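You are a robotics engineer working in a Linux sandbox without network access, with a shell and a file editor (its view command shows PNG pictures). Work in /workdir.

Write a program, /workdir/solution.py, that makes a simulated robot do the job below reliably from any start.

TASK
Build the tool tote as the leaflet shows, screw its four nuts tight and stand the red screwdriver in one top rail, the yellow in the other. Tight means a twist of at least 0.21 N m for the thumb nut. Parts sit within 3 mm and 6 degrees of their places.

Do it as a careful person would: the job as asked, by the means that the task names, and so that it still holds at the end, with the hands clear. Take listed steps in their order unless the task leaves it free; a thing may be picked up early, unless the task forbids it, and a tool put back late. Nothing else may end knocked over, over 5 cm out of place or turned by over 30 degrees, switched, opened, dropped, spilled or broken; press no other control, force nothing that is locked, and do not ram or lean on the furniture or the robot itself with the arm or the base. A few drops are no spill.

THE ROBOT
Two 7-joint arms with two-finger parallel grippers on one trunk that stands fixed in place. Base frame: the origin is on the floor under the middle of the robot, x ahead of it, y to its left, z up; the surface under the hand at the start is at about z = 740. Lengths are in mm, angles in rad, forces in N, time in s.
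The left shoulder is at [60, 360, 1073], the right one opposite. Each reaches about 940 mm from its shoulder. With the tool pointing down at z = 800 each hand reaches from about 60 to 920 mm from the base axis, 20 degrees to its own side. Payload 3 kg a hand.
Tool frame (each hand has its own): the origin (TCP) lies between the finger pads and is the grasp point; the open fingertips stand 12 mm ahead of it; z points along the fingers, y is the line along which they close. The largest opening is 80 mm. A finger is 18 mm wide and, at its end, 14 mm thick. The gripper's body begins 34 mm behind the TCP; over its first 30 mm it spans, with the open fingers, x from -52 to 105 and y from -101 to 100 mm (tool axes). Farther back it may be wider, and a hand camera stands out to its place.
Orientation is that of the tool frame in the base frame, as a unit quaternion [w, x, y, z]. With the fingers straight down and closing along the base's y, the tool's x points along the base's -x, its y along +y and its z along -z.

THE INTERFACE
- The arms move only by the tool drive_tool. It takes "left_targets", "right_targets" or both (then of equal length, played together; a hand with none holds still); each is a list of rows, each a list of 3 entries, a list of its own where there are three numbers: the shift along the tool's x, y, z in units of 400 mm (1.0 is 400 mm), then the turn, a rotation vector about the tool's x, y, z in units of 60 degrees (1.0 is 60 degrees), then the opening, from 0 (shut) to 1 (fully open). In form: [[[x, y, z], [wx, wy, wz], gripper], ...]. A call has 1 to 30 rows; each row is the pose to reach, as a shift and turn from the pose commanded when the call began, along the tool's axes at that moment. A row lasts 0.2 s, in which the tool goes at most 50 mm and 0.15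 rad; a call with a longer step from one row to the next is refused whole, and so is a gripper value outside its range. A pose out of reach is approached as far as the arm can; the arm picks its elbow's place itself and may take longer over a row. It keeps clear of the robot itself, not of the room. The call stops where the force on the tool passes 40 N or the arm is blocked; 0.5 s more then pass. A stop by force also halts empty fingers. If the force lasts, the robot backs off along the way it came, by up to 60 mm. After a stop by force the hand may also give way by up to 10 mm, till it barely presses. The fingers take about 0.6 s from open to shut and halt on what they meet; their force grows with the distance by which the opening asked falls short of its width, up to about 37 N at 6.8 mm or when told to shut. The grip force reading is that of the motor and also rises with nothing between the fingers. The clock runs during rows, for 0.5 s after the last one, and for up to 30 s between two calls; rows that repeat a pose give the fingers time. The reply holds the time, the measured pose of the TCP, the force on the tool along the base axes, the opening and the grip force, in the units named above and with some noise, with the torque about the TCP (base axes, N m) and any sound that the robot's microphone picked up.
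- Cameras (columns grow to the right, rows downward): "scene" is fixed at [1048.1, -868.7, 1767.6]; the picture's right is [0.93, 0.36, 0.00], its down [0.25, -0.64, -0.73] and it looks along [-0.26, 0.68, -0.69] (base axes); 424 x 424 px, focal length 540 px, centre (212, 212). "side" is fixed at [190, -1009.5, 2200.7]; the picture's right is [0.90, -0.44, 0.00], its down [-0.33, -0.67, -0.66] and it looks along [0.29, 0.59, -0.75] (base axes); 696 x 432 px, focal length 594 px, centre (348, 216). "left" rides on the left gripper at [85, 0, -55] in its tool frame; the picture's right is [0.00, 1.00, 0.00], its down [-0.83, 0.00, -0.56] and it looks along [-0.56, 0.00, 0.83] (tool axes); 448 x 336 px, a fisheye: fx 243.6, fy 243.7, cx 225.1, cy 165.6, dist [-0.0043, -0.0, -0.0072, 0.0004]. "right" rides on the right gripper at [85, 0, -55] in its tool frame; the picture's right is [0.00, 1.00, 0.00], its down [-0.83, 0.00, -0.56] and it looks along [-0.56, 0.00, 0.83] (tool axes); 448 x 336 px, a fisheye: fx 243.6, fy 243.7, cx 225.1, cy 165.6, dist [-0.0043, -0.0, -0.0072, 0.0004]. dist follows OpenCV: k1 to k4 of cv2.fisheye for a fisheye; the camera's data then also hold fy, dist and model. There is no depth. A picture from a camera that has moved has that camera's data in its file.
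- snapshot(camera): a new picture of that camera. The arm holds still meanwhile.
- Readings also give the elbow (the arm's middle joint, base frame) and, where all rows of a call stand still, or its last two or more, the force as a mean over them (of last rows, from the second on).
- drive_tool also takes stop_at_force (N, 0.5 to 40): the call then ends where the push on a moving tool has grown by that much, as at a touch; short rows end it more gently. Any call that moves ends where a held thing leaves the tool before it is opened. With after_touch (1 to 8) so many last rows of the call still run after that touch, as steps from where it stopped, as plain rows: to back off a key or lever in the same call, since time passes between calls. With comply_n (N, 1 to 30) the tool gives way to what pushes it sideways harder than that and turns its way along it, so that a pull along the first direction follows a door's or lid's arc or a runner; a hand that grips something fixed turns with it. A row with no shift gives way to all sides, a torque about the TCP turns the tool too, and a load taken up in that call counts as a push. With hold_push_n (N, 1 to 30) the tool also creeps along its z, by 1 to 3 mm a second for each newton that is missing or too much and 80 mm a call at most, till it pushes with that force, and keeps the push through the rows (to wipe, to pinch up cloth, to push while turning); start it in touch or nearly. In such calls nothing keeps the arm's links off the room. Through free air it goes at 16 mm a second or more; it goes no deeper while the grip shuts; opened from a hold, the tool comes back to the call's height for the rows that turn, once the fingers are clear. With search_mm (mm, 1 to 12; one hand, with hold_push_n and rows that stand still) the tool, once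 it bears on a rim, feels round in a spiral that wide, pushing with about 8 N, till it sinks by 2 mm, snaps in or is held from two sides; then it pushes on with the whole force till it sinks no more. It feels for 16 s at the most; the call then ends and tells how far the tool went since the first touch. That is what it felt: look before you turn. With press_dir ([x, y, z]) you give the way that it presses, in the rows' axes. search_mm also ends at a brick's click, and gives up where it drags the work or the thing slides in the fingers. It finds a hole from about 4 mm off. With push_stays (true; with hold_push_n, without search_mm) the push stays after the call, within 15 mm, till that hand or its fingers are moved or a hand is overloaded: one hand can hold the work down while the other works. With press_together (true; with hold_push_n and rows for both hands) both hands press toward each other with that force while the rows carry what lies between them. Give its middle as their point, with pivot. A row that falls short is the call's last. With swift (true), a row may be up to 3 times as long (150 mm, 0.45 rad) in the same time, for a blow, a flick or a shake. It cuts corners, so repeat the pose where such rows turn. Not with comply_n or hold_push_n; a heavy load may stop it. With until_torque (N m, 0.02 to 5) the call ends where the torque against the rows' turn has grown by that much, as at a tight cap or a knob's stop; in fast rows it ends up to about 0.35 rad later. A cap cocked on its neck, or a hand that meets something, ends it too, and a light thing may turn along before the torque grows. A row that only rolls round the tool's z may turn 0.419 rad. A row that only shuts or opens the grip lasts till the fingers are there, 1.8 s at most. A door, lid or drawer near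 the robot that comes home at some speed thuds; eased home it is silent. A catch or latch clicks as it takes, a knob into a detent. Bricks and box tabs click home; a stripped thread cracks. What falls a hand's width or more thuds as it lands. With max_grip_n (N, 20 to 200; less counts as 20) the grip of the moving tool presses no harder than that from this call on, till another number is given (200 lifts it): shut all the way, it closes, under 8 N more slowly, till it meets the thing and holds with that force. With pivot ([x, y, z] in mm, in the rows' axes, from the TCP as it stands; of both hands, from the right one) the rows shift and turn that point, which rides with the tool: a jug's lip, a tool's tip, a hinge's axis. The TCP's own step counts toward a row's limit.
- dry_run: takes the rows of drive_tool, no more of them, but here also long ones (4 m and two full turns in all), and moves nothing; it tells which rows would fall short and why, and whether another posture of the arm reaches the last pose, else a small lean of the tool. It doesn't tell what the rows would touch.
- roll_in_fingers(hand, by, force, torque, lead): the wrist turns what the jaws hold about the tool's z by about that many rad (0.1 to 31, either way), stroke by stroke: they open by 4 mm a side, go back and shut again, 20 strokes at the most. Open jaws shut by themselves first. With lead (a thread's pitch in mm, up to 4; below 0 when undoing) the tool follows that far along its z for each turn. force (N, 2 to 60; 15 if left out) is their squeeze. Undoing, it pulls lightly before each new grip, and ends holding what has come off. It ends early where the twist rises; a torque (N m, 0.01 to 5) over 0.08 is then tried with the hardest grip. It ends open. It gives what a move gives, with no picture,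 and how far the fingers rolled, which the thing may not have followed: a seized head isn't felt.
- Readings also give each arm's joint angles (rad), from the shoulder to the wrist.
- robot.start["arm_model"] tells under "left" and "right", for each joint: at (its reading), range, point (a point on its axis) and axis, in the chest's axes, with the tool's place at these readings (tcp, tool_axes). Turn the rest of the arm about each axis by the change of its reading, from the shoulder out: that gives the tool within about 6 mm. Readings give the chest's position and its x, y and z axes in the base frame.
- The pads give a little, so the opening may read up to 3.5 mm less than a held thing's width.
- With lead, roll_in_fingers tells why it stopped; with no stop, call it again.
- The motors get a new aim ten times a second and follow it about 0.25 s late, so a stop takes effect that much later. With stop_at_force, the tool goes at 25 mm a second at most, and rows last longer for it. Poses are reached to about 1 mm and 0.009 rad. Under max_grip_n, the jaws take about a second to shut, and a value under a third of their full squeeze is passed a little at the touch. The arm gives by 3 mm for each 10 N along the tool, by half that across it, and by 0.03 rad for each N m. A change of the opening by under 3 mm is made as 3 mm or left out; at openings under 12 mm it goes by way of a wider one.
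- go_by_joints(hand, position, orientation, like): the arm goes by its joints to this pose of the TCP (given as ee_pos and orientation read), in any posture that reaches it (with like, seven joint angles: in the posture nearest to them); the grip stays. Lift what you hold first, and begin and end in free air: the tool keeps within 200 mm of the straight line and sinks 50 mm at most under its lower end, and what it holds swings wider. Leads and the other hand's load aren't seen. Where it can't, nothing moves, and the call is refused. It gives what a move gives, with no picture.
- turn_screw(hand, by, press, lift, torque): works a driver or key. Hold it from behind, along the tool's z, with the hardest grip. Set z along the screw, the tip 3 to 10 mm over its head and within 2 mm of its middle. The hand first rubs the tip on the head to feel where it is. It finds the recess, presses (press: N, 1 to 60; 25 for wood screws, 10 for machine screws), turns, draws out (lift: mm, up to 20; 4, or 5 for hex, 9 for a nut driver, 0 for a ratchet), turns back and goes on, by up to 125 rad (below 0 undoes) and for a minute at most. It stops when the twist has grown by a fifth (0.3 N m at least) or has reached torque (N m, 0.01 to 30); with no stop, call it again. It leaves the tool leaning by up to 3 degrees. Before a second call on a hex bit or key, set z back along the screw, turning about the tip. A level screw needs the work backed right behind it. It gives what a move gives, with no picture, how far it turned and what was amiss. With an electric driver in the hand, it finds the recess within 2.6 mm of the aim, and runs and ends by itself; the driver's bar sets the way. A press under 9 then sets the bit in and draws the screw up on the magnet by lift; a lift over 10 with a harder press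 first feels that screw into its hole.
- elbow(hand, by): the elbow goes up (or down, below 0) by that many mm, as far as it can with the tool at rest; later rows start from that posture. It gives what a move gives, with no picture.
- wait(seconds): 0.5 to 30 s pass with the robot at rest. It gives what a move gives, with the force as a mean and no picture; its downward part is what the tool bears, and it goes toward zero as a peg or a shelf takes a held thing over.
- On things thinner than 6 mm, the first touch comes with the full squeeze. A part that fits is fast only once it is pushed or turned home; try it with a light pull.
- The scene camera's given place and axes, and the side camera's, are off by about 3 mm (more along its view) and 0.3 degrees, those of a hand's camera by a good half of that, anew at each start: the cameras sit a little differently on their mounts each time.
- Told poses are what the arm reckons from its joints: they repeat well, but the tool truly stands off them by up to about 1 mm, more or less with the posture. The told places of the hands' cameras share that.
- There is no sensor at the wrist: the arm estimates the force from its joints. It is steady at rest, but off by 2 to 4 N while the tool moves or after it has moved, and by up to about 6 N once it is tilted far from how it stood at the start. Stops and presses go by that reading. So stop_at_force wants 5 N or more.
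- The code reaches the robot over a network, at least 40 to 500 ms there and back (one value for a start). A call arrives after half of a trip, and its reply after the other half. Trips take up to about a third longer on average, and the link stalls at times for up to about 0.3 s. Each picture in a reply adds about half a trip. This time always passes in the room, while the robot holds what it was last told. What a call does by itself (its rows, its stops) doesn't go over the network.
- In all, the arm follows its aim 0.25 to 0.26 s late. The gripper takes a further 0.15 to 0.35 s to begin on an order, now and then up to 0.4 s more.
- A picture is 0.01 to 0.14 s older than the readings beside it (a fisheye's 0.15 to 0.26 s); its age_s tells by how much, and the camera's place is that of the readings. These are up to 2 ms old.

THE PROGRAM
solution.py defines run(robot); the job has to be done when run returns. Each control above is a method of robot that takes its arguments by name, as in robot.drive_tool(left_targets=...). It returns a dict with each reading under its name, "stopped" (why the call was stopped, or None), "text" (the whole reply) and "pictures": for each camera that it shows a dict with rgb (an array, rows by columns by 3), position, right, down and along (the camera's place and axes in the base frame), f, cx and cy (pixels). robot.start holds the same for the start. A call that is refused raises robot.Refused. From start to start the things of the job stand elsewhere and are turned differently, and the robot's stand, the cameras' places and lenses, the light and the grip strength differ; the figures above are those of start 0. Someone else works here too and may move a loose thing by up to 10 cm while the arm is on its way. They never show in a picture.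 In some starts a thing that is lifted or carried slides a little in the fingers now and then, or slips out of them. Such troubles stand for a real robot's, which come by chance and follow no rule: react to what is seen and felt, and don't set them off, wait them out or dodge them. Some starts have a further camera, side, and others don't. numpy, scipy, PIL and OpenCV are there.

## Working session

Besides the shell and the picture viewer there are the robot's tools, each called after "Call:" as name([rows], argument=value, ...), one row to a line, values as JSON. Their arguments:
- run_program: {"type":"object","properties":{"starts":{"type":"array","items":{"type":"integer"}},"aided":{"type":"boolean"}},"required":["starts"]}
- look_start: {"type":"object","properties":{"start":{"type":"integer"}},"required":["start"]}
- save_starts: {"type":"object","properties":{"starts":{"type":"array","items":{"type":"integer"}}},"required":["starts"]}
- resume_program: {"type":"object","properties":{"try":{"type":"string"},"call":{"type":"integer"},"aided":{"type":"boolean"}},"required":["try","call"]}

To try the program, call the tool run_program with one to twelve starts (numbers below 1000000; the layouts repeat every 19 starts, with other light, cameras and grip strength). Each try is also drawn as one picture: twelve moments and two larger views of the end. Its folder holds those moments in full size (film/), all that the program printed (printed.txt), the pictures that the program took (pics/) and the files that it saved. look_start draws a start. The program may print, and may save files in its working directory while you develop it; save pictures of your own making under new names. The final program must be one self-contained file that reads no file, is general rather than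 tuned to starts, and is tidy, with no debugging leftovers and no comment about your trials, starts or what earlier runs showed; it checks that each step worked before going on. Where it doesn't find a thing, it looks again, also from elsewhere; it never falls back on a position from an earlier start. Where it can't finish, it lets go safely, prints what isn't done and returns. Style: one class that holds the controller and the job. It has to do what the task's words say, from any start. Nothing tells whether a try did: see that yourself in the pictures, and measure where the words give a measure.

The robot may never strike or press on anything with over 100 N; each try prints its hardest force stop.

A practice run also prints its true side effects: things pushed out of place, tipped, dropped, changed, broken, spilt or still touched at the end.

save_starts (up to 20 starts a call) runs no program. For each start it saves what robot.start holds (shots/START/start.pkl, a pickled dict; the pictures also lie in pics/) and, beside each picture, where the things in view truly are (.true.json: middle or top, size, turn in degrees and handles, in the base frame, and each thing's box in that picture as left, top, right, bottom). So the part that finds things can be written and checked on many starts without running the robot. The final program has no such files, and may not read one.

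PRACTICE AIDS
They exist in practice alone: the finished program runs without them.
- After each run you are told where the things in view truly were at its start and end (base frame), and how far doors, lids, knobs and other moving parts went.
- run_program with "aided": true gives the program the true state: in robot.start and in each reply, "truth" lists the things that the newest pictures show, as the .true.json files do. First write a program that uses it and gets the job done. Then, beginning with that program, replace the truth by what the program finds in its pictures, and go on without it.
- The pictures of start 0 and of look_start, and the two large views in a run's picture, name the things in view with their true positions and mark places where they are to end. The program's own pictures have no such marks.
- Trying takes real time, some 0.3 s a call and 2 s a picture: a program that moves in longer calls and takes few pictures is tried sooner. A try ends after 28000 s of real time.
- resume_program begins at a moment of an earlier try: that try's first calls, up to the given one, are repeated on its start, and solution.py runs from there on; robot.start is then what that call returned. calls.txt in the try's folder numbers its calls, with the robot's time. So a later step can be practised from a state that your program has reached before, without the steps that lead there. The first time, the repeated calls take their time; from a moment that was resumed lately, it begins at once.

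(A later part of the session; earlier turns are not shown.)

```bash
cd /workdir; cat src/65_handle.py src/70_nuts.py src/80_job.py src/dev.txt x/full.txt
```

```text
    # ------------------------------------------------------------ handling

    def come_to(self, hand, part, grasp):
        """Come near a part along the tool's axis, looking at it twice."""
        self.opening[hand] = gape(part.kind)
        self.travel(hand, self.pulled_in(hand, part.pose @ grasp @ pose(z=-110), 6), rest=2)
        self.sight(hand, part, 4)
        self.move(hand, part.pose @ grasp @ pose(z=-45), step=25, rest=2)
        self.sight(hand, part, 1.5)

    def take_hold(self, hand, part, grasp):
        info = KINDS[part.kind]
        self.come_to(hand, part, grasp)
        goal = upright(part.pose) @ grasp
        self.move(hand, goal @ pose(z=-28), step=25)
        if self.feel(hand, goal, 8) and apart3(self.tcp(hand), goal) > 3:
            raise Trouble(f"the fingers met something on the way to a {info.name}")
        if not info.width - 4.5 < self.grip(hand, 0) < info.width + 2.5:
            raise Trouble(f"the fingers did not close on a {info.name}")
        miss = untwist(inv(self.tcp(hand)) @ upright(part.pose) @ grasp)
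        part.grasp = twist(miss * (1, 0, 1, 0, 1, 0)) @ inv(squared(grasp))

    def pick(self, move):
        hand, part = move.hand, move.part
        self.take_hold(hand, part, move.grasp)
        self.held[hand] = part
        self.loose = [p for p in self.loose if p is not part]
        self.move(hand, self.aim[hand] @ part.grasp @ pose(z=lift(part.kind)) @ inv(part.grasp), step=10)

    def let_go(self, hand, kind):
        """Open a little, and draw back along the tool's axis."""
        self.held[hand] = None
        self.grip(hand, KINDS[kind].width + 12)
        self.move(hand, self.aim[hand] @ pose(z=-45), step=15, rest=2)

    def set_down(self, hand, place):
        part = self.held[hand]
        self.travel(hand, raised(place, 40) @ inv(part.grasp), rest=2)
        self.sight_held([self.look(hand)], 3)
        self.move(hand, raised(place, 8) @ inv(part.grasp), step=15)
        self.feel(hand, raised(place, -2) @ inv(part.grasp), 6)
        part.pose = place
        self.loose.append(part)
        self.let_go(hand, part.kind)
        self.sight(hand, part, 2)

    def put_aside(self, parts, keep_off, good=None):
        """Take the first of the parts that can be taken to a free spot. Tells whether there was one."""
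        for part in parts:
            move = self.plan_aside(part, keep_off, good or (lambda p: self.handy(p, keep_off)))
            if move:
                self.pick(move)
                self.set_down(move.hand, move.place)
                return True
        return False

    def line_up(self, hand, seat, height, spread):
        """Bring the held part to this height over the seat. Gives the tool's pose for the seat itself."""
        part = self.held[hand]
        ends = SHAPES[part.kind].boxes.reshape(-1, 3)[:, :1].max(initial=0) * np.array([[1, 0, 0], [-1, 0, 0]])
        for _ in range(5):
            own = self.look(hand)
            self.floor = self.tote_in(own, spread)
            self.sight_held([own] + self.side_views(hand, 2), spread)
            goal = upright(self.floor @ seat) @ inv(part.grasp)
            miss = carry(raised(goal, height) @ part.grasp, ends) - carry(self.tcp(hand) @ part.grasp, ends)
            across, down = np.linalg.norm(miss[:, :2], axis=1).max(), -miss[:, 2].mean()
            log("miss", round(across, 2), round(down, 1))
            if across > 2 and down > 2:
                self.move(hand, raised(goal, height + down), step=10, turn=3)
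            if across > 0.5 or abs(down) > 2:
                self.settle(hand, raised(goal, height), carry(part.grasp, ends))
            if across < 1.5 and abs(down) < 2:
                break
            spread = 1
        return goal

    def bring_over(self, move, seat):
        """Take a part and hold it well above its seat, with the other hand looking on where its own camera can't tell."""
        hand, part = move.hand, move.part
        self.pick(move)
        self.travel(hand, raised(self.floor @ seat, KINDS[part.kind].entry + HOVER) @ inv(part.grasp), rest=2)
        spot = self.lookout(OTHER[hand]) if part.kind in BOARDS + DRIVERS else None
        if spot is not None:
            self.opening[OTHER[hand]] = 80.0
            self.travel(OTHER[hand], spot, rest=2)

    def put_in(self, move):
        """Take a part and lower it into its seat."""
        hand, part, info = move.hand, move.part, KINDS[move.part.kind]
        seat = inv(self.floor) @ move.place
        self.bring_over(move, seat)
        height = info.entry
        for attempt, (dx, dy, yaw) in enumerate(DITHER):
            goal = self.line_up(hand, seat @ pose(dx, dy, 0, yaw), height + 5, 1 if attempt else 3)
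            self.feel(hand, raised(goal, -4), 7)
            height = self.tcp(hand)[2, 3] - goal[2, 3]
            log("height", part.kind, attempt, round(height, 1))
            if height < 2.3:
                break
            self.move(hand, raised(self.aim[hand], 5), step=5, rest=2)
        else:
            raise Trouble(f"a {info.name} does not go into its place")
        self.let_go(hand, part.kind)
        own = self.look(hand)
        self.floor = self.tote_in(own, 1.5)
        T, quality, left = fit(SHAPES[part.kind], self.floor @ seat, [own] + self.side_views(hand, 2),
                               (1, 1, 2, 1.5, 1.5, 1.5 * bool(info.turn)),
                               self.screens(self.floor @ seat) + [(own.hand, own.tool)])
        log("seated", part.kind, untwist(inv(self.floor @ seat) @ T), round(quality, 2), left)
        self.built.append(SimpleNamespace(kind=part.kind, seat=seat))

    def slide_board(self, board, good):
        """Draw a long board along its slot, so that the hand can take it beside the handle board."""
        move = self.plan_slide(board, AT_BOARD_END, [(side * x, 0, 0) for x in (60, 70, 50) for side in (1, -1)], good)
        if move:
            shift = inv(board.pose) @ move.place
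            self.take_hold(move.hand, board, move.grasp)
            self.move(move.hand, raised(board.pose @ shift @ move.grasp, 0.5), step=8, stop_at_force=15)
            board.pose = upright(self.tcp(move.hand) @ board.grasp)
            self.let_go(move.hand, board.kind)
        return bool(move)

    def slide_rail(self, rail, good):
        """Draw a rail over the table with the fingertips on its top, to where the fingers can get around it."""
        shifts = itertools.product(range(-150, 151, 30), range(-150, 151, 30), (0, 30, -30, 60, -60))
        shifts = sorted(shifts, key=lambda s: np.hypot(*s[:2]) + 1.5 * abs(s[2]))[1:]
        move = self.plan_slide(rail, ON_RAIL_TOP, shifts, good)
        if move:
            hand = move.hand
            self.come_to(hand, rail, move.grasp)
            self.move(hand, raised(rail.pose @ move.grasp, 6), step=20)
            self.feel(hand, raised(rail.pose @ move.grasp, -3), 5)
            start = self.aim[hand]
            path = between(self.shoulder[hand], start, upright(move.place) @ inv(upright(rail.pose)) @ start, 10, 4)
            self.drive(hand, [start] * 8 + path, hold_push_n=8, press_dir=(-start[2, :3]).tolist())
            rail.pose = pose(*(self.tcp(hand) @ inv(move.grasp))[:2, 3], TABLE, yaw_of(self.tcp(hand) @ inv(move.grasp)))
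            self.move(hand, raised(self.aim[hand], 10), step=10)
            self.move(hand, self.aim[hand] @ pose(z=-60), rest=2)
            self.sight(hand, rail, 8)
        return bool(move)

    def pull_block(self, move, keep_off):
        """Pull the screwdrivers' block, unless a part has to be taken out of its way first."""
        tree = cKDTree(move.swept[:, :2])
        blocking = [p for p in self.small() if tree.query(carry(p.pose, footprint(p.kind))[:, :2])[0].min() < 8]
        if blocking:
            return self.put_aside(blocking, np.r_[keep_off, move.swept])
        hand, driver, block = move.hand, move.part, self.block_load()[0]
        self.block_home = block.pose if self.block_home is None else self.block_home
        self.take_hold(hand, driver, move.grasp)
        start = self.aim[hand]
        self.move(hand, move.shift @ start, step=8, stop_at_force=12)
        for part in self.block_load():
            part.pose = pose(*(self.aim[hand] - start)[:2, 3]) @ part.pose
        self.let_go(hand, driver.kind)
        if apart(block.pose, self.block_home) < 20:
            self.block_home = None
        return True

    def shift_block(self, part, keep_off):
        """Pull the screwdrivers' block aside if only that lets a hand get at the part."""
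        def in_reach(p):
            return any(hold.cramp < 2.2 for hold in self.holds(p, self.cloud(*self.small()), ways=touches(p.kind)))

        load = self.block_load()
        if len(load) == 3 and not in_reach(part):
            for length, side in itertools.product((40, 70, 100, 130, 160), (1, -1)):
                shift = load[0].pose[:2, 0] * side * length
                move = self.if_moved(load, pose(*shift), in_reach, part) and self.plan_pull(shift)
                if move and self.pull_block(move, keep_off):
                    return True
        return False

    def return_block(self, keep_off):
        """Pull the screwdrivers' block back to where it stood."""
        block = self.block_load()[0]
        along = block.pose[:2, 0]
        move = self.plan_pull(along * (along @ (self.block_home - block.pose)[:2, 3]))
        if not (move and self.pull_block(move, keep_off)):
            raise Trouble("the screwdrivers' block can't be put back")

    def clear_around(self, part, keep_off):
        """Take away one of the small parts that keep the hand from this one."""
        others = self.small(part)
        for hold in itertools.islice(self.holds(part, self.cloud(part, *others), ways=touches(part.kind)), 12):
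            way = self.approach(hold.hand, part, hold.grasp)

            def clear(p):
                return self.way_cost(hold.hand, way, gape(part.kind), heap(carry(p.pose, SKINS[p.kind])), 4)

            if self.put_aside([p for p in others if not clear(p)], keep_off, lambda p: clear(p) and self.handy(p, keep_off)):
                return True
        return False

    def kept_free(self, route):
        """Points that parts must not be put near: the floor's route, the tote at its end, the block's way back."""
        points = [carry(route[-1], FINISHED)] + [carry(T, FLOOR_RIM * 1.15) for T in route]
        if self.block_home is not None:
            points.append(carry(self.block_home, SKINS["block"]))
        return np.concatenate(points)

    def make_room(self, parts, keep_off, good):
        """Do one thing that brings one of the parts nearer to passing the test. Tells whether there was one."""
        return any(p.kind == "long" and self.slide_board(p, good) for p in parts) or \
            any(p.kind == "rail" and self.slide_rail(p, good) for p in parts) or \
            any(p.kind in SMALL and self.shift_block(p, keep_off) for p in parts) or \
            any(self.clear_around(p, keep_off) for p in parts)

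    def clear_way(self, route):
        """Move one part that lies on the floor's route or would be out of reach later. Tells whether there was one."""
        keep_off, tote = self.kept_free(route), carry(route[-1], FINISHED)
        blocking = [p for p in self.small() if len(route) > 1 and in_way(route, carry(p.pose, SKINS[p.kind]))]
        parts = blocking + [p for p in self.small(*blocking) if self.hemmed(p, tote)]
        if self.put_aside(parts, keep_off):
            return True
        stuck = [p for p in parts if not self.handy(p, NOTHING)]

        def good(part):
            return (any(part is p for p in stuck) and self.handy(part, NOTHING)) or \
                not (in_way(route, carry(part.pose, SKINS[part.kind])) or self.hemmed(part, tote))

        if self.make_room(parts, keep_off, good):
            return True
        if blocking:
            raise Trouble(f"a {KINDS[blocking[0].kind].name} lies in the floor's way")
        return False

    def drag_floor(self, drag):
        """Drag the floor by one of its posts."""
        hand, post = drag.hand, SimpleNamespace(kind="post", pose=self.floor @ drag.post.seat)
        self.built = [p for p in self.built if p is not drag.post]
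        try:
            self.take_hold(hand, post, drag.grasp)
        finally:
            self.built.append(drag.post)
        stops = [self.aim[hand]] + [T @ drag.post.seat @ drag.grasp for T in drag.route]
        self.drive(hand, [T for A, B in zip(stops, stops[1:]) for T in between(self.shoulder[hand], A, B, 12, 4)])
        self.floor = drag.route[-1]
        self.let_go(hand, "post")
        self.look_at_tote(hand)

    def look_at_tote(self, hand):
        spot = self.floor[:3, 3] + (-30, 0, 250)
        self.floor = self.tote_in(self.look_from(hand, tool(spot, self.bearing(hand, spot) / 2)), 9)

    # ------------------------------------------------------------ the nuts

    def swing(self, hand, seat):
        """The tool's yaws between which the hand has most room to turn a nut, clockwise from the first."""
        spot, cloud = carry(self.floor @ seat, (0, 0, NUT_GRIP)), above(self.cloud(), TABLE + ROD_TOP + 10)
        middle = self.bearing(hand, spot) - SIDE[hand] * WRIST_MIDDLE
        runs = itertools.groupby(middle + np.arange(156, -157, -3),
                                 lambda yaw: self.room(hand, tool(spot, yaw), NUT_GAPE, cloud) > 6)
        yaws = max((list(run) for free, run in runs if free), key=len, default=[])
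        if len(yaws) < 8:
            raise Trouble("there is no room to turn a thumb nut")
        return yaws[0], max(yaws[-1], yaws[0] - 130)

    def screw_on(self, move):
        hand, nut = move.hand, move.part
        seat = inv(self.floor) @ move.place
        first, last = self.swing(hand, seat)
        log("swing", first, last); self.story.append(f"[{first-last:.0f}]") if hasattr(self, "story") else 0
        seat = inv(self.floor) @ tool(carry(move.place, move.grasp[:3, 3]), first) @ inv(move.grasp)
        self.bring_over(move, seat)
        goal = self.line_up(hand, seat, KINDS["nut"].entry + 4, 3)
        self.feel(hand, goal, 5)
        log("height nut", self.tcp(hand)[2, 3] - goal[2, 3])
        start = self.aim[hand]
        self.drive(hand, [start] * 4 + between(self.shoulder[hand], start, start @ pose(yaw=first - last)), hold_push_n=5)
        log("height nut", self.tcp(hand)[2, 3] - goal[2, 3])
        self.held[hand] = None
        self.built.append(SimpleNamespace(kind="nut", seat=seat))
        height, turned = self.tcp(hand)[2, 3] - goal[2, 3], first - last
        for stroke in range(120):
            drop = (first - last) / 360
            height = max(0.0, height - drop)
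            spot = carry(self.floor @ seat, (0, 0, NUT_GRIP + height))
            back = between(self.shoulder[hand], self.aim[hand], tool(spot, first), turn=8)
            self.drive(hand, [self.aim[hand]] + back + back[-1:], openings=[NUT_GAPE] * (len(back) + 1) + [0])
            if stroke % 6 == 0:
                self.tote_in(self.look(hand), 1.5)
            tight = self.move(hand, tool(spot - (0, 0, drop), last), turn=8, until_torque=0.3)
            turned += first - last
            log("stroke", stroke, round(turned / 360, 2), round(height, 1), tight)
            if tight and turned > 360 * 5 or turned > 360 * 12:
                break
        self.look(hand)
        self.let_go(hand, "nut")
        self.tote_in(self.look(hand), 1.5)

    # ------------------------------------------------------------ the steps of the leaflet

    def bring_floor(self):
        """Do the next thing that leads to the floor lying where both hands can work on it, with room around."""
        if self.drag is None and self.site_cost(self.floor) > 25:
            self.drag = self.plan_drag()
            if not self.drag:
                raise Trouble("the floor can't be brought within reach")
        route = self.drag.route if self.drag else [self.floor]
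        if self.clear_way(route):
            return
        if self.block_home is not None:
            self.return_block(self.kept_free(route))
        elif self.drag:
            self.drag_floor(self.drag)
            self.drag = None
        else:
            self.sited = True

    def step(self):
        """Do the next thing that is due. Tells whether there was one."""
        kind = next((kind for kind in KINDS if self.wanted(kind)), None)
        if not kind:
            return False
        parts = [p for p in self.loose if p.kind == kind]
        move = min(filter(None, map(self.plan_seat, parts)), default=None,
                   key=lambda m: m.cost + apart(m.part.pose, SITE) / 200)
        keep_off = self.kept_free([self.floor])
        if len(self.built) > 1 and not self.sited and not (kind == "post" and move and move.cost < 4):
            self.bring_floor()
        elif kind in DRIVERS and self.block_home is not None:
            self.return_block(keep_off)
        elif move:
            (self.screw_on if kind == "nut" else self.put_in)(move)
        elif not (kind in SMALL and self.put_aside(parts, keep_off, self.plan_seat)
                  or self.make_room(parts, keep_off, self.plan_seat)):
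            raise Trouble(f"a {KINDS[kind].name} can't be brought to its place")
        return True



# ======================================================================= dev
import builtins, pickle, time, traceback
np.set_printoptions(precision=2, suppress=True, linewidth=200)
LOG = open('log.txt', 'w')
def log(*a): builtins.print(*a, file=LOG, flush=True)
class Spy:
    def __init__(s, robot): s.r = robot; s.start = robot.start; s.Refused = robot.Refused; s.n = 0; s.last = robot.start; s.truth = {}; s.k = 0
    def __getattr__(s, name):
        def call(**kw):
            r = getattr(s.r, name)(**kw); s.n += 1
            if name == 'snapshot':
                cam = kw['camera']
                pickle.dump((r['pictures'][cam], cam, {k: v for k, v in s.last.items() if k not in ('pictures', 'arm_model')}, r.get('truth')), open(f'p{s.k:03d}.pkl', 'wb'))
                log(f'  #{s.n} pic {s.k} {cam}'); s.k += 1; s.shot = r
                return r
            if name == 'dry_run': return r
            s.last = r
            h = kw.get('hand') or ('left' if 'left_targets' in kw else 'right')
            extra = [l for l in r['text'].split('\n') if not l.startswith(('left', 'right', 'time_s', 'chest', 'truth')) or ' hand ' in l]
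            o = {k: (len(v) if k.endswith('targets') else v) for k, v in kw.items() if k != 'hand'}
            log(f"  #{s.n} t={r['time_s']} {name[:5]} {h[0]} {list(o.values())} p={r[h+'_ee_pos']} F={r[h+'_wrist_force']} T={r[h+'_torque']} w={r[h+'_gripper_width']} g={r[h+'_grip_force']}", r['stopped'] or '', *extra)
            return r
        return call
STATE = None
def checkpoint(b, i):
    pickle.dump((b.robot.n, {k: v for k, v in b.__dict__.items() if k not in ('robot', 'now')}), open(f'ck{i:02d}.pkl', 'wb'))
    log(f"== ck{i} call {b.robot.n} t={b.robot.last['time_s']} built {len(b.built) - 1} cpu {time.process_time():.0f}")
def begin(robot):
    robot = Spy(robot)
    if STATE:
        import base64
        robot.n, d = pickle.loads(base64.b64decode(STATE)); b = ToteBuilder.__new__(ToteBuilder); b.__dict__.update(d); b.robot = robot; b.now = robot.r.wait(seconds=0.5); robot.n += 1; robot.last = b.now
        return b
    b = ToteBuilder(robot); b.survey(); log('mount', untwist(b.mount['left']), untwist(b.mount['right']), 'floor', untwist(b.floor))
    return b
def run(robot):
    try:
        b = begin(robot)
        for i in range(60):
            checkpoint(b, i)
            if len(b.wanted('nut')) == 3: b.built += [SimpleNamespace(kind='nut', seat=s @ pose(z=-20)) for s in b.wanted('nut')]
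            if not b.step(): break
    except Exception: log(traceback.format_exc()[-700:])
```

```bash
cd /workdir; cat off.py rs.py mk.sh ed.py lg.sh tl.sh cl.sh dry.py dry.sh; ls runs/016_start3; cat runs/016_start3/log.txt | cut -c1-220 | head -120
```

```text
import glob,pickle,json,sys,time
exec(''.join(open(f).read() for f in sorted(glob.glob('/workdir/src/*.py'))))
from tl import truth,start
def svrun(s): return f'runs/{"004" if s<10 else "005"}_start{s}'
CAM_IN_TOOL=np.eye(4); CAM_IN_TOOL[:3,:3]=np.array([[0,1,0],[-.8275,0,-.5614],[-.5614,0,.8275]]).T; CAM_IN_TOOL[:3,3]=(85,0,-55)
def oldview(run,n,mount=np.eye(4)):
    p,l=pickle.load(open(f'{run}/{n}.pkl','rb'))
    v=make_view(p,79.9,mount); v.tool=v.told@inv(CAM_IN_TOOL); return v
def R(n,s): return f'/workdir/runs/{n:03d}_start{s}'
def pv(run,k,mount=np.eye(4)):
    p,cam,l,tr=pickle.load(open(f'{run}/p{k:03d}.pkl','rb'))
    v=make_view(p,l[cam+'_gripper_width'],mount); v.truth=tr; v.cam=cam; v.last=l; v.raw=p['rgb']
    w,*xyz=l[cam+'_orientation']; v.tool=pose(*l[cam+'_ee_pos']); v.tool[:3,:3]=Rotation.from_quat([*xyz,w]).as_matrix()
    return v
def tpose(t,dyaw=0): return pose(t['centre'][0],t['centre'][1],t['foot_top_z'][0],t['yaw']+dyaw)
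def draw(v,items=(),sc=3,others=(),gamma=.8):
    im=cv2.resize((255*(getattr(v,'raw',v.rgb)[:,:,::-1].clip(0,255)/255)**gamma).astype(np.uint8),None,fx=sc,fy=sc,interpolation=cv2.INTER_CUBIC)
    for i,(shape,T) in enumerate(items):
        A=inv(v.pose)@T
        e=seen_edges(v,shape,A,screens_for(v,list(others)+[it for j,it in enumerate(items) if j!=i]))
        for a,b in pixels(v,carry(A,e)):
            a,b=a+.3*(b-a),a+.7*(b-a)
            cv2.line(im,tuple(np.rint(((a+.5)*sc-.5)*16).astype(int)),tuple(np.rint(((b+.5)*sc-.5)*16).astype(int)),(255,0,255),1,cv2.LINE_AA,4)
    return im
def mont(ims,ncol,name='v/a.png'):
    ims=list(ims)
    while len(ims)%ncol: ims.append(ims[0]*0)
    cv2.imwrite('/workdir/'+name,np.vstack([np.hstack(ims[i:i+ncol]) for i in range(0,len(ims),ncol)]))
np.set_printoptions(precision=2,suppress=True,linewidth=170)
class Fake:
    def __init__(s,st): s.start=st
def builder(s=0): return ToteBuilder(Fake(start(s%19)))
if __name__=='__main__':
    n,s,sc,nc=int(sys.argv[1]),int(sys.argv[2]),float(sys.argv[3]),int(sys.argv[4])
    mont([draw(pv(R(n,s),int(k)),sc=sc) for k in sys.argv[5:]],nc)

COL={'floor':(90,160,210),'post':(60,60,60),'short':(0,150,0),'long':(0,150,0),'divider':(0,110,190),'handle':(200,0,0),'rail':(0,120,255),'nut':(0,0,0),'red':(0,0,255),'yellow':(0,200,230),'rack':(200,200,200),'block':(170,170,170)}
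def plot(items,title='',sc=.42,extra=()):
    im=np.full((int(560*sc),int(1240*sc),3),255,np.uint8)
    P=lambda p: np.c_[(660-p[:,1])*sc,(1030-p[:,0])*sc].round().astype(np.int32)
    for y in (360,-360): cv2.circle(im,tuple(P(np.array([[60,y]]))[0].tolist()),int(800*sc),(225,225,225),1)
    cv2.line(im,*[tuple(q) for q in P(np.array([[515,700],[515,-700]])).tolist()],(180,180,180))
    for k,T in sorted(items,key=lambda i:i[0] not in('rack','block','floor')):
        cv2.fillConvexPoly(im,cv2.convexHull(P(carry(T,SKINS[k]))),COL[k])
    for k,T in extra: cv2.polylines(im,[cv2.convexHull(P(carry(T,SKINS[k])))],True,(255,0,255))
    cv2.putText(im,title,(4,14),0,.5,(0,0,0)); im[-1]=0; im[:,-1]=0
    return im
def load(s):
    b=builder(s); b.floor,b.loose,b.stands=pickle.load(open(f'/workdir/x/w{s}.pkl','rb')); return b
def fk(st,hand,q):
    m=st['arm_model'][hand]; chest=np.eye(4); chest[:3,:3]=np.array(st['chest axes']).T; chest[:3,3]=st['chest position']
    T=chest.copy(); out=[]
    for p,a,at,qq in zip(m['point'],m['axis'],m['at'],q):
        p=np.array(p,float); a=np.array(a,float); out.append((carry(T,p),T[:3,:3]@a))
        T=T@pose(*p)@twist([0,0,0,*np.degrees(a*(qq-at))])@pose(*-p)
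    return out,carry(T,m['tcp'])
# rs.py RUN START CK [tail] : build a resume version; prints the call number
import sys,pickle,base64,subprocess
n,s,k=map(int,sys.argv[1:4]); d=open(f'runs/{n:03d}_start{s}/ck{k:02d}.pkl','rb').read()
t=open('x/full.txt').read().replace('STATE = None','STATE = %r'%base64.b64encode(d))
if len(sys.argv)>4: t+='\n'+open(sys.argv[4]).read()
open('x/tmp.txt','w').write(t); subprocess.run(['./mk.sh','x/tmp.txt']); print('call',pickle.loads(d)[0])
#!/bin/bash
# mk.sh [tail]  -> dev build with src/dev.txt + tail ; mk.sh final -> clean build
cd /workdir
if [ "$1" = final ]; then cat src/*.py > solution.py; else cat src/*.py src/dev.txt $1 > solution.py; fi
python -m py_compile solution.py && wc -l solution.py
import glob
def P(p): return glob.glob('/workdir/src/'+p+'*')[0]
def sub(p,a,b,n=1):
    p=P(p); s=open(p).read(); assert a in s,(p,a); open(p,'w').write(s.replace(a,b) if n==0 else s.replace(a,b,n))
def cut(p,a,b,new):
    p=P(p); s=open(p).read(); i=s.index(a); j=s.index(b,i+1) if b else len(s); open(p,'w').write(s[:i]+new+s[j:])
#!/bin/bash
# lg.sh RUN START FROM_PATTERN [NLINES] : compact log
f=$(printf 'runs/%03d_start%d/log.txt' $1 $2)
grep -A${4:-40} -m1 -- "$3" $f | sed -e 's/  #/#/' -e 's/ drive / /' -e 's/stopped in row \([0-9]*\) (\w* hand): the force on the tool changed by as much.*/STOP r\1/' -e 's/ T=\[[^]]*\]//' -e 's/, /,/g' | cut -c1-${5:-170}
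#!/bin/bash
# tl.sh RUN START N : last N log lines before the traceback + error
f=$(printf 'runs/%03d_start%d/log.txt' $1 $2)
grep -E '^(  #|==|[a-z]+ )' $f | grep -v ' pic ' | tail -${3:-8} | sed -e 's/  #/#/' -e 's/ drive / /' -e 's/stopped in row \([0-9]*\) (\w* hand): the force on the tool changed by as much.*/STOP r\1/' -e 's/ T=\[[^]]*\]//' -e 's/, /,/g' | cut -c1-${4:-190}
grep -E '^  File' $f | sed 's/.* in //' | tr '\n' '>'; tail -1 $f | cut -c1-150
#!/bin/bash
# cl.sh RUN START : compacted log to stdout
sed -e 's/  #/#/' -e 's/ drive / /' -e 's/stopped in row \([0-9]*\) (\w* hand): the force on the tool changed by as much.*/STOP r\1/' -e 's/, /,/g' -e 's/\] \([01]\.[0-9]*\) \[.*/] \1/' -e 's/  */ /g' $(printf 'runs/%03d_start%d/log.txt' $1 $2)
# kinematic dry run of the planning on the offline worlds
from off import *
import off, traceback
off.log=lambda *a:None
class Dry(ToteBuilder):
    def tcp(s,h): return s.aim[h] if hasattr(s,'aim') else ToteBuilder.tcp(s,h)
    def drive(s,h,path,**o):
        for T in path:
            st,tu,*_=posture(s.shoulder[h],T)
            if st<0 or abs(tu)>161: s.notes.add(f'REACH {h} {st:.0f} {tu:.0f} {s.story[-1:]} {traceback.extract_stack()[-3].name} {traceback.extract_stack()[-4].name}')
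        s.rows+=len(path); s.calls+=1; s.aim[h]=path[-1]; return False
    def width(s,h): return s.w
    def take_hold(s,h,p,g): s.w=KINDS[p.kind].width; ToteBuilder.take_hold(s,h,p,g)
    def look(s,h): return SimpleNamespace(by=h,hand=0,tool=0)
    def sight(s,*a): pass
    sight_held=sight
    def tote_in(s,*a): return s.floor
    def side_views(s,*a): return []
    def lookout(s,h):
        T=ToteBuilder.lookout(s,h); s.story.append('NOLOOK' if T is None else '<%.0f>'%np.degrees(np.arcsin(abs(T[:2,1]@s.aim[OTHER[h]][:2,1])))); return T
    def pick(s,m):
        lean=np.degrees(np.arccos(-m.grasp[2,2])); s.story.append(f"{m.part.kind[:2]}{m.hand[0].upper()}{'>' if m.place[2,3]<741 else ''}"+(f'/{lean:.0f}' if lean>1 else '')+(f'${m.cost:.0f}' if m.cost>4 else ''))
        ToteBuilder.pick(s,m)
    def plan_slide(s,p,*a):
        m=ToteBuilder.plan_slide(s,p,*a); s.story.append(f"slide-{p.kind[:2]}"+(f"{m.hand[0].upper()}{apart(m.place,p.pose):.0f}/{np.degrees(np.arccos(-m.grasp[2,2])):.0f}" if m else 'X')); return m
    def pull_block(s,m,k): s.story.append(f'PULL{np.hypot(*m.shift[:2,3]):.0f}'); return ToteBuilder.pull_block(s,m,k)
    def look_at_tote(s,h):
        ToteBuilder.look_at_tote(s,h); s.story.append(f'DRAG({s.floor[0,3]:.0f},{s.floor[1,3]:.0f},{yaw_of(s.floor):.0f}|{s.site_cost(s.floor):.0f})'); s.mid=s.things()
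off.fit=lambda sh,T,*a,**k:(T,1,0)
def dry(n,w=None):
    b=Dry(Fake(start(n%19))); b.floor,b.loose,b.stands=w or pickle.load(open(f'x/w{n}.pkl','rb')); b.notes=set(); b.rows=b.calls=0; b.story=[]; b.mid=first=b.things(); t=time.time()
    try:
        for i in range(50):
            if not b.step() or time.time()-t>70: break
    except Trouble as e: b.story.append('TROUBLE '+str(e)); b.mid=b.things()
    except Exception: b.story.append(traceback.format_exc()[-600:])
    st=' '.join(b.story).replace('shL shL loL','..').replace('slide-loL60/10 loL diL diL','..').replace('slide-loL60/0 loL diL diL','..')
    print(n,st,*list(b.notes)[:2],f'[{b.rows*.2+b.calls:.0f}s cpu {time.time()-t:.0f}]',flush=True)
    return plot(b.mid,str(n),extra=[i for i in first if i[0] in('floor','post','nut','rail')])
if __name__=='__main__':
    for n in map(int,sys.argv[1:]): cv2.imwrite(f'v/d{n}.png',dry(n))
export OMP_NUM_THREADS=1 OPENBLAS_NUM_THREADS=1
cd /workdir; python dry.py 0 1 2 3 4 5 6 7 8 9 > x/o1 2>&1 & 
python dry.py 10 11 12 13 14 15 16 17 18 > x/o2 2>&1; wait; cat x/o1 x/o2
calls.txt
ck00.pkl
ck01.pkl
ck02.pkl
ck03.pkl
film
film.png
log.txt
p000.pkl
p001.pkl
p002.pkl
p003.pkl
p004.pkl
p005.pkl
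p006.pkl
p007.pkl
p008.pkl
p009.pkl
p010.pkl
p011.pkl
p012.pkl
p013.pkl
p014.pkl
p015.pkl
p016.pkl
p017.pkl
p018.pkl
p019.pkl
p020.pkl
p021.pkl
p022.pkl
p023.pkl
p024.pkl
p025.pkl
p026.pkl
pics
printed.txt
solution.py
== ck0 call 460 t=723.6 built 13 cpu 2
swing 135.2386207365593 15.238620736559326
  #461 t=735.1 drive r [17] p=[569.2, -284.1, 864.8] F=[1.1, -0.5, 0.4] T=[-0.02, 0.12, 0.12] w=49.1 g=0.2 
  #462 pic 0 right
sight nut [ 1.19  4.61  0.07  0.   -0.    0.  ] 0.66 [0.16 0.2  0.29 0.1  0.1  0.  ]
  #463 t=736.9 drive r [5] p=[569.7, -279.4, 799.4] F=[0.9, -0.9, 0.9] T=[0.02, 0.22, 0.24] w=49.1 g=0.0 
  #464 pic 1 right
sight nut [-0.34  1.4   0.08 -0.    0.   -0.  ] 0.45 [0.15 0.25 0.27 0.1  0.1  0.  ]
  #465 t=738.1 drive r [1] p=[570.0, -278.0, 783.1] F=[0.9, -0.6, 0.7] T=[0.02, 0.31, 0.16] w=49.1 g=0.0 
  #466 t=741.1 drive r [12, 8] p=[569.6, -278.0, 755.0] F=[0.8, -0.5, 0.6] T=[0.14, 0.15, 0.11] w=49.1 g=0.0 
  #467 t=742.5 drive r [2] p=[569.6, -277.7, 755.1] F=[0.8, -0.6, 0.5] T=[0.13, 0.14, 0.08] w=26.5 g=44.1 
  #468 t=743.7 drive r [3] p=[569.1, -277.9, 776.7] F=[1.1, -1.4, -0.3] T=[0.15, 0.14, 0.08] w=26.5 g=43.6 
  #469 t=746.9 drive r [13] p=[652.7, -129.5, 893.3] F=[2.0, -1.5, -1.2] T=[0.05, 0.2, 0.13] w=26.5 g=44.5 
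  #470 pic 2 right
tote right [0.12 1.24 0.17 0.25 0.1  0.29] 0.76 [0.09 0.15 0.13 0.07 0.05 0.05]
held nut [-3.29  0.16 -0.03 -0.01 -1.5   0.  ] 0.65 [0.61 0.2  0.47 0.38 0.68 0.4 ]
held nut [-4.47 -0.2   1.57 -0.01 -5.6  -0.  ] 0.55 [0.67 0.18 0.53 0.39 0.88 0.4 ]
miss 3.79 25.1
  #471 t=748.2 drive r [1] p=[655.3, -131.8, 893.0] F=[2.3, -0.9, -0.9] T=[-0.03, 0.26, 0.07] w=26.5 g=44.2 
  #472 t=749.4 drive r [3] p=[655.2, -131.8, 867.8] F=[1.6, -0.4, 0.3] T=[0.0, 0.22, 0.19] w=26.5 g=43.6 
  #473 pic 3 right
tote right [-0.08 -0.05 -0.25  0.22  0.3  -0.16] 0.79 [0.09 0.14 0.12 0.08 0.05 0.05]
held nut [ 0.26  0.   -0.12  0.02 -0.06  0.  ] 0.57 [0.53 0.23 0.42 0.38 0.54 0.4 ]
held nut [ 0.7   0.11  0.6   0.   -3.61 -0.01] 0.53 [0.71 0.2  0.56 0.39 0.7  0.4 ]
miss 0.83 -0.8
  #474 t=750.9 drive r [2] p=[655.0, -130.7, 867.5] F=[1.8, -0.6, 0.1] T=[0.02, 0.21, 0.2] w=26.5 g=44.3 
  #475 t=752.4 drive r [7, 5] p=[654.7, -130.5, 862.2] F=[2.1, -0.7, 0.8] T=[0.07, 0.25, 0.2] w=26.5 g=44.4 stopped in row 4 (right hand): the force on the tool changed by as much as was asked; the commanded pose now lie
height nut 6.608908498668143
  #476 t=757.0 drive r [20, 5] p=[655.4, -131.0, 862.4] F=[-0.9, -1.0, 7.1] T=[0.05, 0.4, 0.13] w=26.5 g=44.0 
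height nut 6.808908498668075
  #477 t=762.6 drive r [18] p=[652.8, -129.4, 859.2] F=[0.8, -1.7, -0.7] T=[0.12, 0.1, 0.18] w=5.1 g=43.8 
  #478 pic 4 right
tote right [-0.25  0.29 -0.3   0.02  0.11  0.06] 0.74 [0.08 0.15 0.12 0.07 0.05 0.06]
  #479 t=764.2 drive r [16, 0.3] p=[652.7, -128.7, 860.2] F=[1.0, 0.2, 1.8] T=[0.05, 0.11, 0.14] w=0.0 g=33.8 stopped in row 3 (right hand): the force on the tool passed its limit at 40 N (the readings are from after the
stroke 0 0.67 6.5 True
  #480 t=767.1 drive r [4] p=[652.9, -129.5, 861.7] F=[2.0, -0.5, 0.2] T=[0.05, 0.26, 0.09] w=0.0 g=33.7  stops so far: 1, the hardest at 40 N
  #481 t=771.5 drive r [15, 0.3] p=[653.0, -129.3, 860.9] F=[0.9, 0.1, -0.5] T=[0.0, 0.19, 0.17] w=0.0 g=34.0  stops so far: 1, the hardest at 40 N
stroke 1 1.0 6.1 False
  #482 t=776.7 drive r [17] p=[653.5, -129.5, 860.9] F=[2.0, -1.4, 0.1] T=[0.25, 0.27, 0.16] w=0.0 g=34.1  stops so far: 1, the hardest at 40 N
  #483 t=780.5 drive r [16, 0.3] p=[653.3, -129.2, 860.5] F=[1.9, -0.2, -0.3] T=[0.04, 0.23, 0.34] w=0.0 g=34.5  stops so far: 1, the hardest at 40 N
stroke 2 1.33 5.8 False
  #484 t=785.9 drive r [18] p=[653.8, -129.7, 861.1] F=[1.2, -0.4, 1.0] T=[0.16, 0.06, 0.11] w=0.0 g=34.4  stops so far: 1, the hardest at 40 N
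  #485 t=790.1 drive r [16, 0.3] p=[653.0, -128.7, 860.8] F=[1.1, -0.8, 1.1] T=[0.1, 0.25, 0.14] w=0.0 g=34.0  stops so far: 1, the hardest at 40 N
stroke 3 1.67 5.5 False
  #486 t=795.5 drive r [18] p=[653.5, -129.3, 860.6] F=[0.5, 0.0, 0.6] T=[0.07, 0.1, 0.3] w=0.0 g=34.1  stops so far: 1, the hardest at 40 N
  #487 t=799.1 drive r [15, 0.3] p=[653.3, -129.2, 861.0] F=[2.0, -0.8, 0.1] T=[0.07, 0.34, 0.22] w=0.0 g=34.1  stops so far: 1, the hardest at 40 N
stroke 4 2.0 5.1 False
  #488 t=804.3 drive r [17] p=[653.1, -129.3, 860.9] F=[2.2, 0.1, 0.4] T=[-0.02, 0.4, 0.27] w=0.0 g=34.1  stops so far: 1, the hardest at 40 N
  #489 t=807.9 drive r [15, 0.3] p=[652.9, -129.2, 860.2] F=[0.3, 0.7, 1.1] T=[0.07, 0.22, 0.18] w=0.0 g=34.6  stops so far: 1, the hardest at 40 N
stroke 5 2.33 4.8 False
  #490 t=813.4 drive r [17] p=[653.6, -129.1, 860.6] F=[1.7, -0.3, 0.9] T=[-0.11, 0.33, 0.08] w=0.0 g=34.5  stops so far: 1, the hardest at 40 N
  #491 pic 5 right
tote right [-0.25  0.17 -0.1  -0.01  0.03 -0.01] 0.76 [0.08 0.15 0.12 0.07 0.05 0.06]
  #492 t=818.4 drive r [15, 0.3] p=[653.3, -129.5, 860.3] F=[-0.5, -0.5, 2.6] T=[0.07, 0.32, 0.19] w=0.0 g=34.3  stops so far: 1, the hardest at 40 N
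stroke 6 2.67 4.5 False
  #493 t=824.0 drive r [17] p=[653.0, -128.9, 860.3] F=[1.7, 0.4, 1.2] T=[0.1, 0.3, 0.17] w=0.0 g=33.7  stops so far: 1, the hardest at 40 N
  #494 t=827.6 drive r [15, 0.3] p=[652.6, -129.8, 860.3] F=[1.6, -1.2, 2.2] T=[0.04, 0.34, 0.11] w=0.0 g=34.7  stops so far: 1, the hardest at 40 N
stroke 7 3.0 4.1 False
  #495 t=832.8 drive r [17] p=[653.0, -129.3, 859.0] F=[-0.3, -1.5, 0.7] T=[-0.03, 0.11, 0.14] w=5.1 g=43.9  stops so far: 1, the hardest at 40 N
  #496 t=834.2 drive r [15, 0.3] p=[653.1, -129.1, 860.2] F=[0.2, 1.1, 3.2] T=[-0.05, 0.2, 0.23] w=0.0 g=33.9 stopped in row 4 (right hand): the held thing left the tool; the commanded pose is now the measured one stops 
stroke 8 3.33 3.8 True
  #497 t=837.6 drive r [6] p=[653.2, -128.9, 859.0] F=[1.0, -1.3, 0.6] T=[0.06, 0.11, 0.18] w=5.1 g=43.7  stops so far: 1, the hardest at 40 N
  #498 t=839.9 drive r [16, 0.3] p=[652.8, -129.2, 860.2] F=[1.8, -0.3, 0.7] T=[0.04, 0.24, 0.18] w=0.0 g=34.3 stopped in row 8 (right hand): the held thing left the tool; the commanded pose is now the measured one stops
stroke 9 3.67 3.5 True
  #499 t=843.5 drive r [9] p=[652.6, -128.6, 858.4] F=[0.4, -1.6, -0.8] T=[0.05, 0.16, 0.22] w=5.1 g=43.4  stops so far: 1, the hardest at 40 N
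  #500 t=847.1 drive r [15, 0.3] p=[653.5, -130.1, 858.9] F=[2.1, -4.0, 0.1] T=[0.11, 0.28, 0.12] w=5.1 g=44.1  stops so far: 1, the hardest at 40 N
stroke 10 4.0 3.1 False
  #501 t=852.7 drive r [17] p=[652.9, -129.0, 858.8] F=[1.9, -1.9, 0.0] T=[0.08, 0.27, 0.23] w=5.1 g=43.9  stops so far: 1, the hardest at 40 N
  #502 t=856.3 drive r [15, 0.3] p=[653.6, -129.9, 858.6] F=[1.9, -1.9, 0.2] T=[-0.11, 0.14, 0.16] w=5.1 g=44.0  stops so far: 1, the hardest at 40 N
stroke 11 4.33 2.8 False
  #503 t=861.6 drive r [17] p=[653.0, -129.2, 858.1] F=[0.5, -3.1, 0.6] T=[0.2, 0.26, 0.11] w=5.1 g=43.9  stops so far: 1, the hardest at 40 N
  #504 pic 6 right
tote right [-0.67 -0.29 -0.42  0.04  0.13  0.15] 0.7 [0.08 0.15 0.12 0.07 0.05 0.06]
  #505 t=866.0 drive r [15, 0.3] p=[653.3, -129.8, 858.3] F=[3.5, -3.0, 0.1] T=[0.04, 0.06, 0.15] w=5.1 g=44.0  stops so far: 1, the hardest at 40 N
stroke 12 4.67 2.5 False
  #506 t=871.4 drive r [17] p=[652.6, -128.9, 858.0] F=[0.1, -3.4, 0.4] T=[0.13, 0.19, 0.14] w=5.1 g=43.9  stops so far: 1, the hardest at 40 N
  #507 t=875.4 drive r [15, 0.3] p=[653.6, -129.9, 858.4] F=[2.5, -4.8, 2.0] T=[0.08, 0.24, 0.11] w=5.1 g=44.3  stops so far: 1, the hardest at 40 N
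stroke 13 5.0 2.1 False
  #508 t=881.1 drive r [17] p=[652.9, -128.9, 857.3] F=[0.4, -3.3, -0.4] T=[0.09, 0.2, 0.18] w=5.1 g=44.1  stops so far: 1, the hardest at 40 N
  #509 t=884.9 drive r [16, 0.3] p=[653.3, -129.6, 857.5] F=[1.5, -3.7, 0.0] T=[0.09, 0.27, 0.22] w=5.1 g=43.4  stops so far: 1, the hardest at 40 N
stroke 14 5.33 1.8 False
  #510 t=890.3 drive r [18] p=[653.2, -129.5, 856.8] F=[0.2, -3.0, -0.9] T=[0.0, 0.14, 0.18] w=5.1 g=43.2  stops so far: 1, the hardest at 40 N
  #511 t=894.2 drive r [16, 0.3] p=[653.3, -129.5, 856.9] F=[2.4, -3.9, -0.1] T=[0.11, 0.19, 0.27] w=5.1 g=43.9  stops so far: 1, the hardest at 40 N
stroke 15 5.67 1.5 False
  #512 t=899.6 drive r [18] p=[653.1, -128.8, 856.8] F=[1.5, -2.2, -0.1] T=[0.11, 0.29, 0.13] w=5.1 g=44.6  stops so far: 1, the hardest at 40 N
  #513 t=904.0 drive r [15, 0.3] p=[653.4, -129.0, 856.9] F=[1.8, -4.4, -0.2] T=[0.27, 0.16, 0.19] w=5.1 g=44.5  stops so far: 1, the hardest at 40 N
stroke 16 6.0 1.1 False
  #514 t=909.2 drive r [17] p=[653.0, -128.4, 856.3] F=[1.2, -0.9, -0.5] T=[0.02, 0.19, 0.18] w=5.1 g=43.9  stops so far: 1, the hardest at 40 N
  #515 t=913.7 drive r [15, 0.3] p=[653.2, -129.0, 856.5] F=[2.0, 0.9, -0.7] T=[-0.26, 0.27, 0.07] w=5.1 g=44.3  stops so far: 1, the hardest at 40 N
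stroke 17 6.33 0.8 False
  #516 t=919.1 drive r [17] p=[653.0, -129.2, 856.9] F=[0.4, -3.6, 0.4] T=[0.22, 0.23, 0.14] w=5.1 g=43.1  stops so far: 1, the hardest at 40 N
  #517 pic 7 right
tote right [-0.34 -0.62  0.05  0.04  0.08 -0.35] 0.74 [0.08 0.16 0.12 0.08 0.05 0.06]
  #518 t=924.9 drive r [16, 0.3] p=[653.4, -128.9, 856.7] F=[1.4, -1.6, 2.0] T=[0.11, 0.22, 0.23] w=5.1 g=44.3  stops so far: 1, the hardest at 40 N
stroke 18 6.67 0.5 False
  #519 t=930.4 drive r [18] p=[652.8, -128.4, 855.9] F=[1.4, -0.6, 1.2] T=[0.15, 0.3, 0.26] w=5.1 g=43.8  stops so far: 1, the hardest at 40 N
  #520 t=934.0 drive r [15, 0.3] p=[653.4, -129.0, 856.2] F=[2.5, -2.5, -0.1] T=[-0.07, 0.32, 0.22] w=5.1 g=44.0  stops so far: 1, the hardest at 40 N
stroke 19 7.0 0.1 False
  #521 t=939.4 drive r [17] p=[652.9, -128.9, 856.5] F=[-0.8, -2.1, 0.7] T=[0.06, 0.07, 0.28] w=5.1 g=44.0  stops so far: 1, the hardest at 40 N
  #522 t=943.0 drive r [15, 0.3] p=[653.3, -129.0, 856.6] F=[4.7, 0.9, 1.4] T=[0.04, 0.25, 0.21] w=5.1 g=43.9  stops so far: 1, the hardest at 40 N
stroke 20 7.33 0.0 False
  #523 t=948.4 drive r [17] p=[652.7, -129.1, 855.5] F=[-0.7, -1.7, -0.2] T=[-0.11, 0.3, 0.21] w=5.1 g=44.3  stops so far: 1, the hardest at 40 N
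  #524 t=952.0 drive r [15, 0.3] p=[653.2, -129.0, 855.7] F=[1.5, -1.2, -0.2] T=[0.14, 0.22, 0.14] w=5.1 g=44.6  stops so far: 1, the hardest at 40 N
stroke 21 7.67 0.0 False
  #525 t=957.2 drive r [17] p=[653.1, -129.1, 855.9] F=[1.0, -2.3, -0.6] T=[0.14, 0.25, 0.28] w=5.1 g=43.8  stops so far: 1, the hardest at 40 N
  #526 t=960.9 drive r [15, 0.3] p=[653.6, -128.9, 856.1] F=[2.9, -3.0, -0.2] T=[0.11, 0.31, 0.05] w=5.1 g=44.6  stops so far: 1, the hardest at 40 N
stroke 22 8.0 0.0 False
  #527 t=966.3 drive r [17] p=[653.3, -129.1, 856.0] F=[2.1, -3.5, -0.6] T=[0.11, 0.11, 0.12] w=5.1 g=44.3  stops so far: 1, the hardest at 40 N
  #528 t=971.5 drive r [15, 0.3] p=[653.5, -128.8, 856.1] F=[2.4, -1.4, -0.1] T=[0.17, 0.21, 0.22] w=5.1 g=44.1  stops so far: 1, the hardest at 40 N
stroke 23 8.33 0.0 False
  #529 t=976.7 drive r [17] p=[652.8, -128.7, 856.0] F=[0.0, -1.8, -0.6] T=[-0.02, 0.2, 0.21] w=5.1 g=43.5  stops so far: 1, the hardest at 40 N
  #530 pic 8 right
tote right [-0.46 -1.14  0.07  0.02  0.14 -0.37] 0.7 [0.08 0.17 0.13 0.08 0.05 0.06]
  #531 t=980.8 drive r [15, 0.3] p=[653.2, -129.0, 856.2] F=[5.4, -1.2, 2.0] T=[0.12, 0.26, 0.21] w=5.1 g=44.1  stops so far: 1, the hardest at 40 N
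stroke 24 8.67 0.0 False
  #532 t=986.2 drive r [17] p=[652.9, -129.2, 855.8] F=[-0.4, -2.0, -0.8] T=[-0.07, 0.15, 0.13] w=5.1 g=44.3  stops so far: 1, the hardest at 40 N
  #533 t=989.7 drive r [15, 0.3] p=[653.2, -128.7, 855.9] F=[-0.5, 0.3, 0.5] T=[0.07, 0.04, 0.27] w=4.9 g=44.2 stopped in row 10 (right hand): the torque grew by the amount asked; the commanded pose is now the measured o
stroke 25 9.0 0.0 True
  #534 pic 9 right
  #535 t=991.5 drive r [2] p=[653.1, -128.7, 855.9] F=[0.5, -0.4, -0.1] T=[0.03, 0.06, 0.23] w=38.9 g=0.0  stops so far: 1, the hardest at 40 N
```

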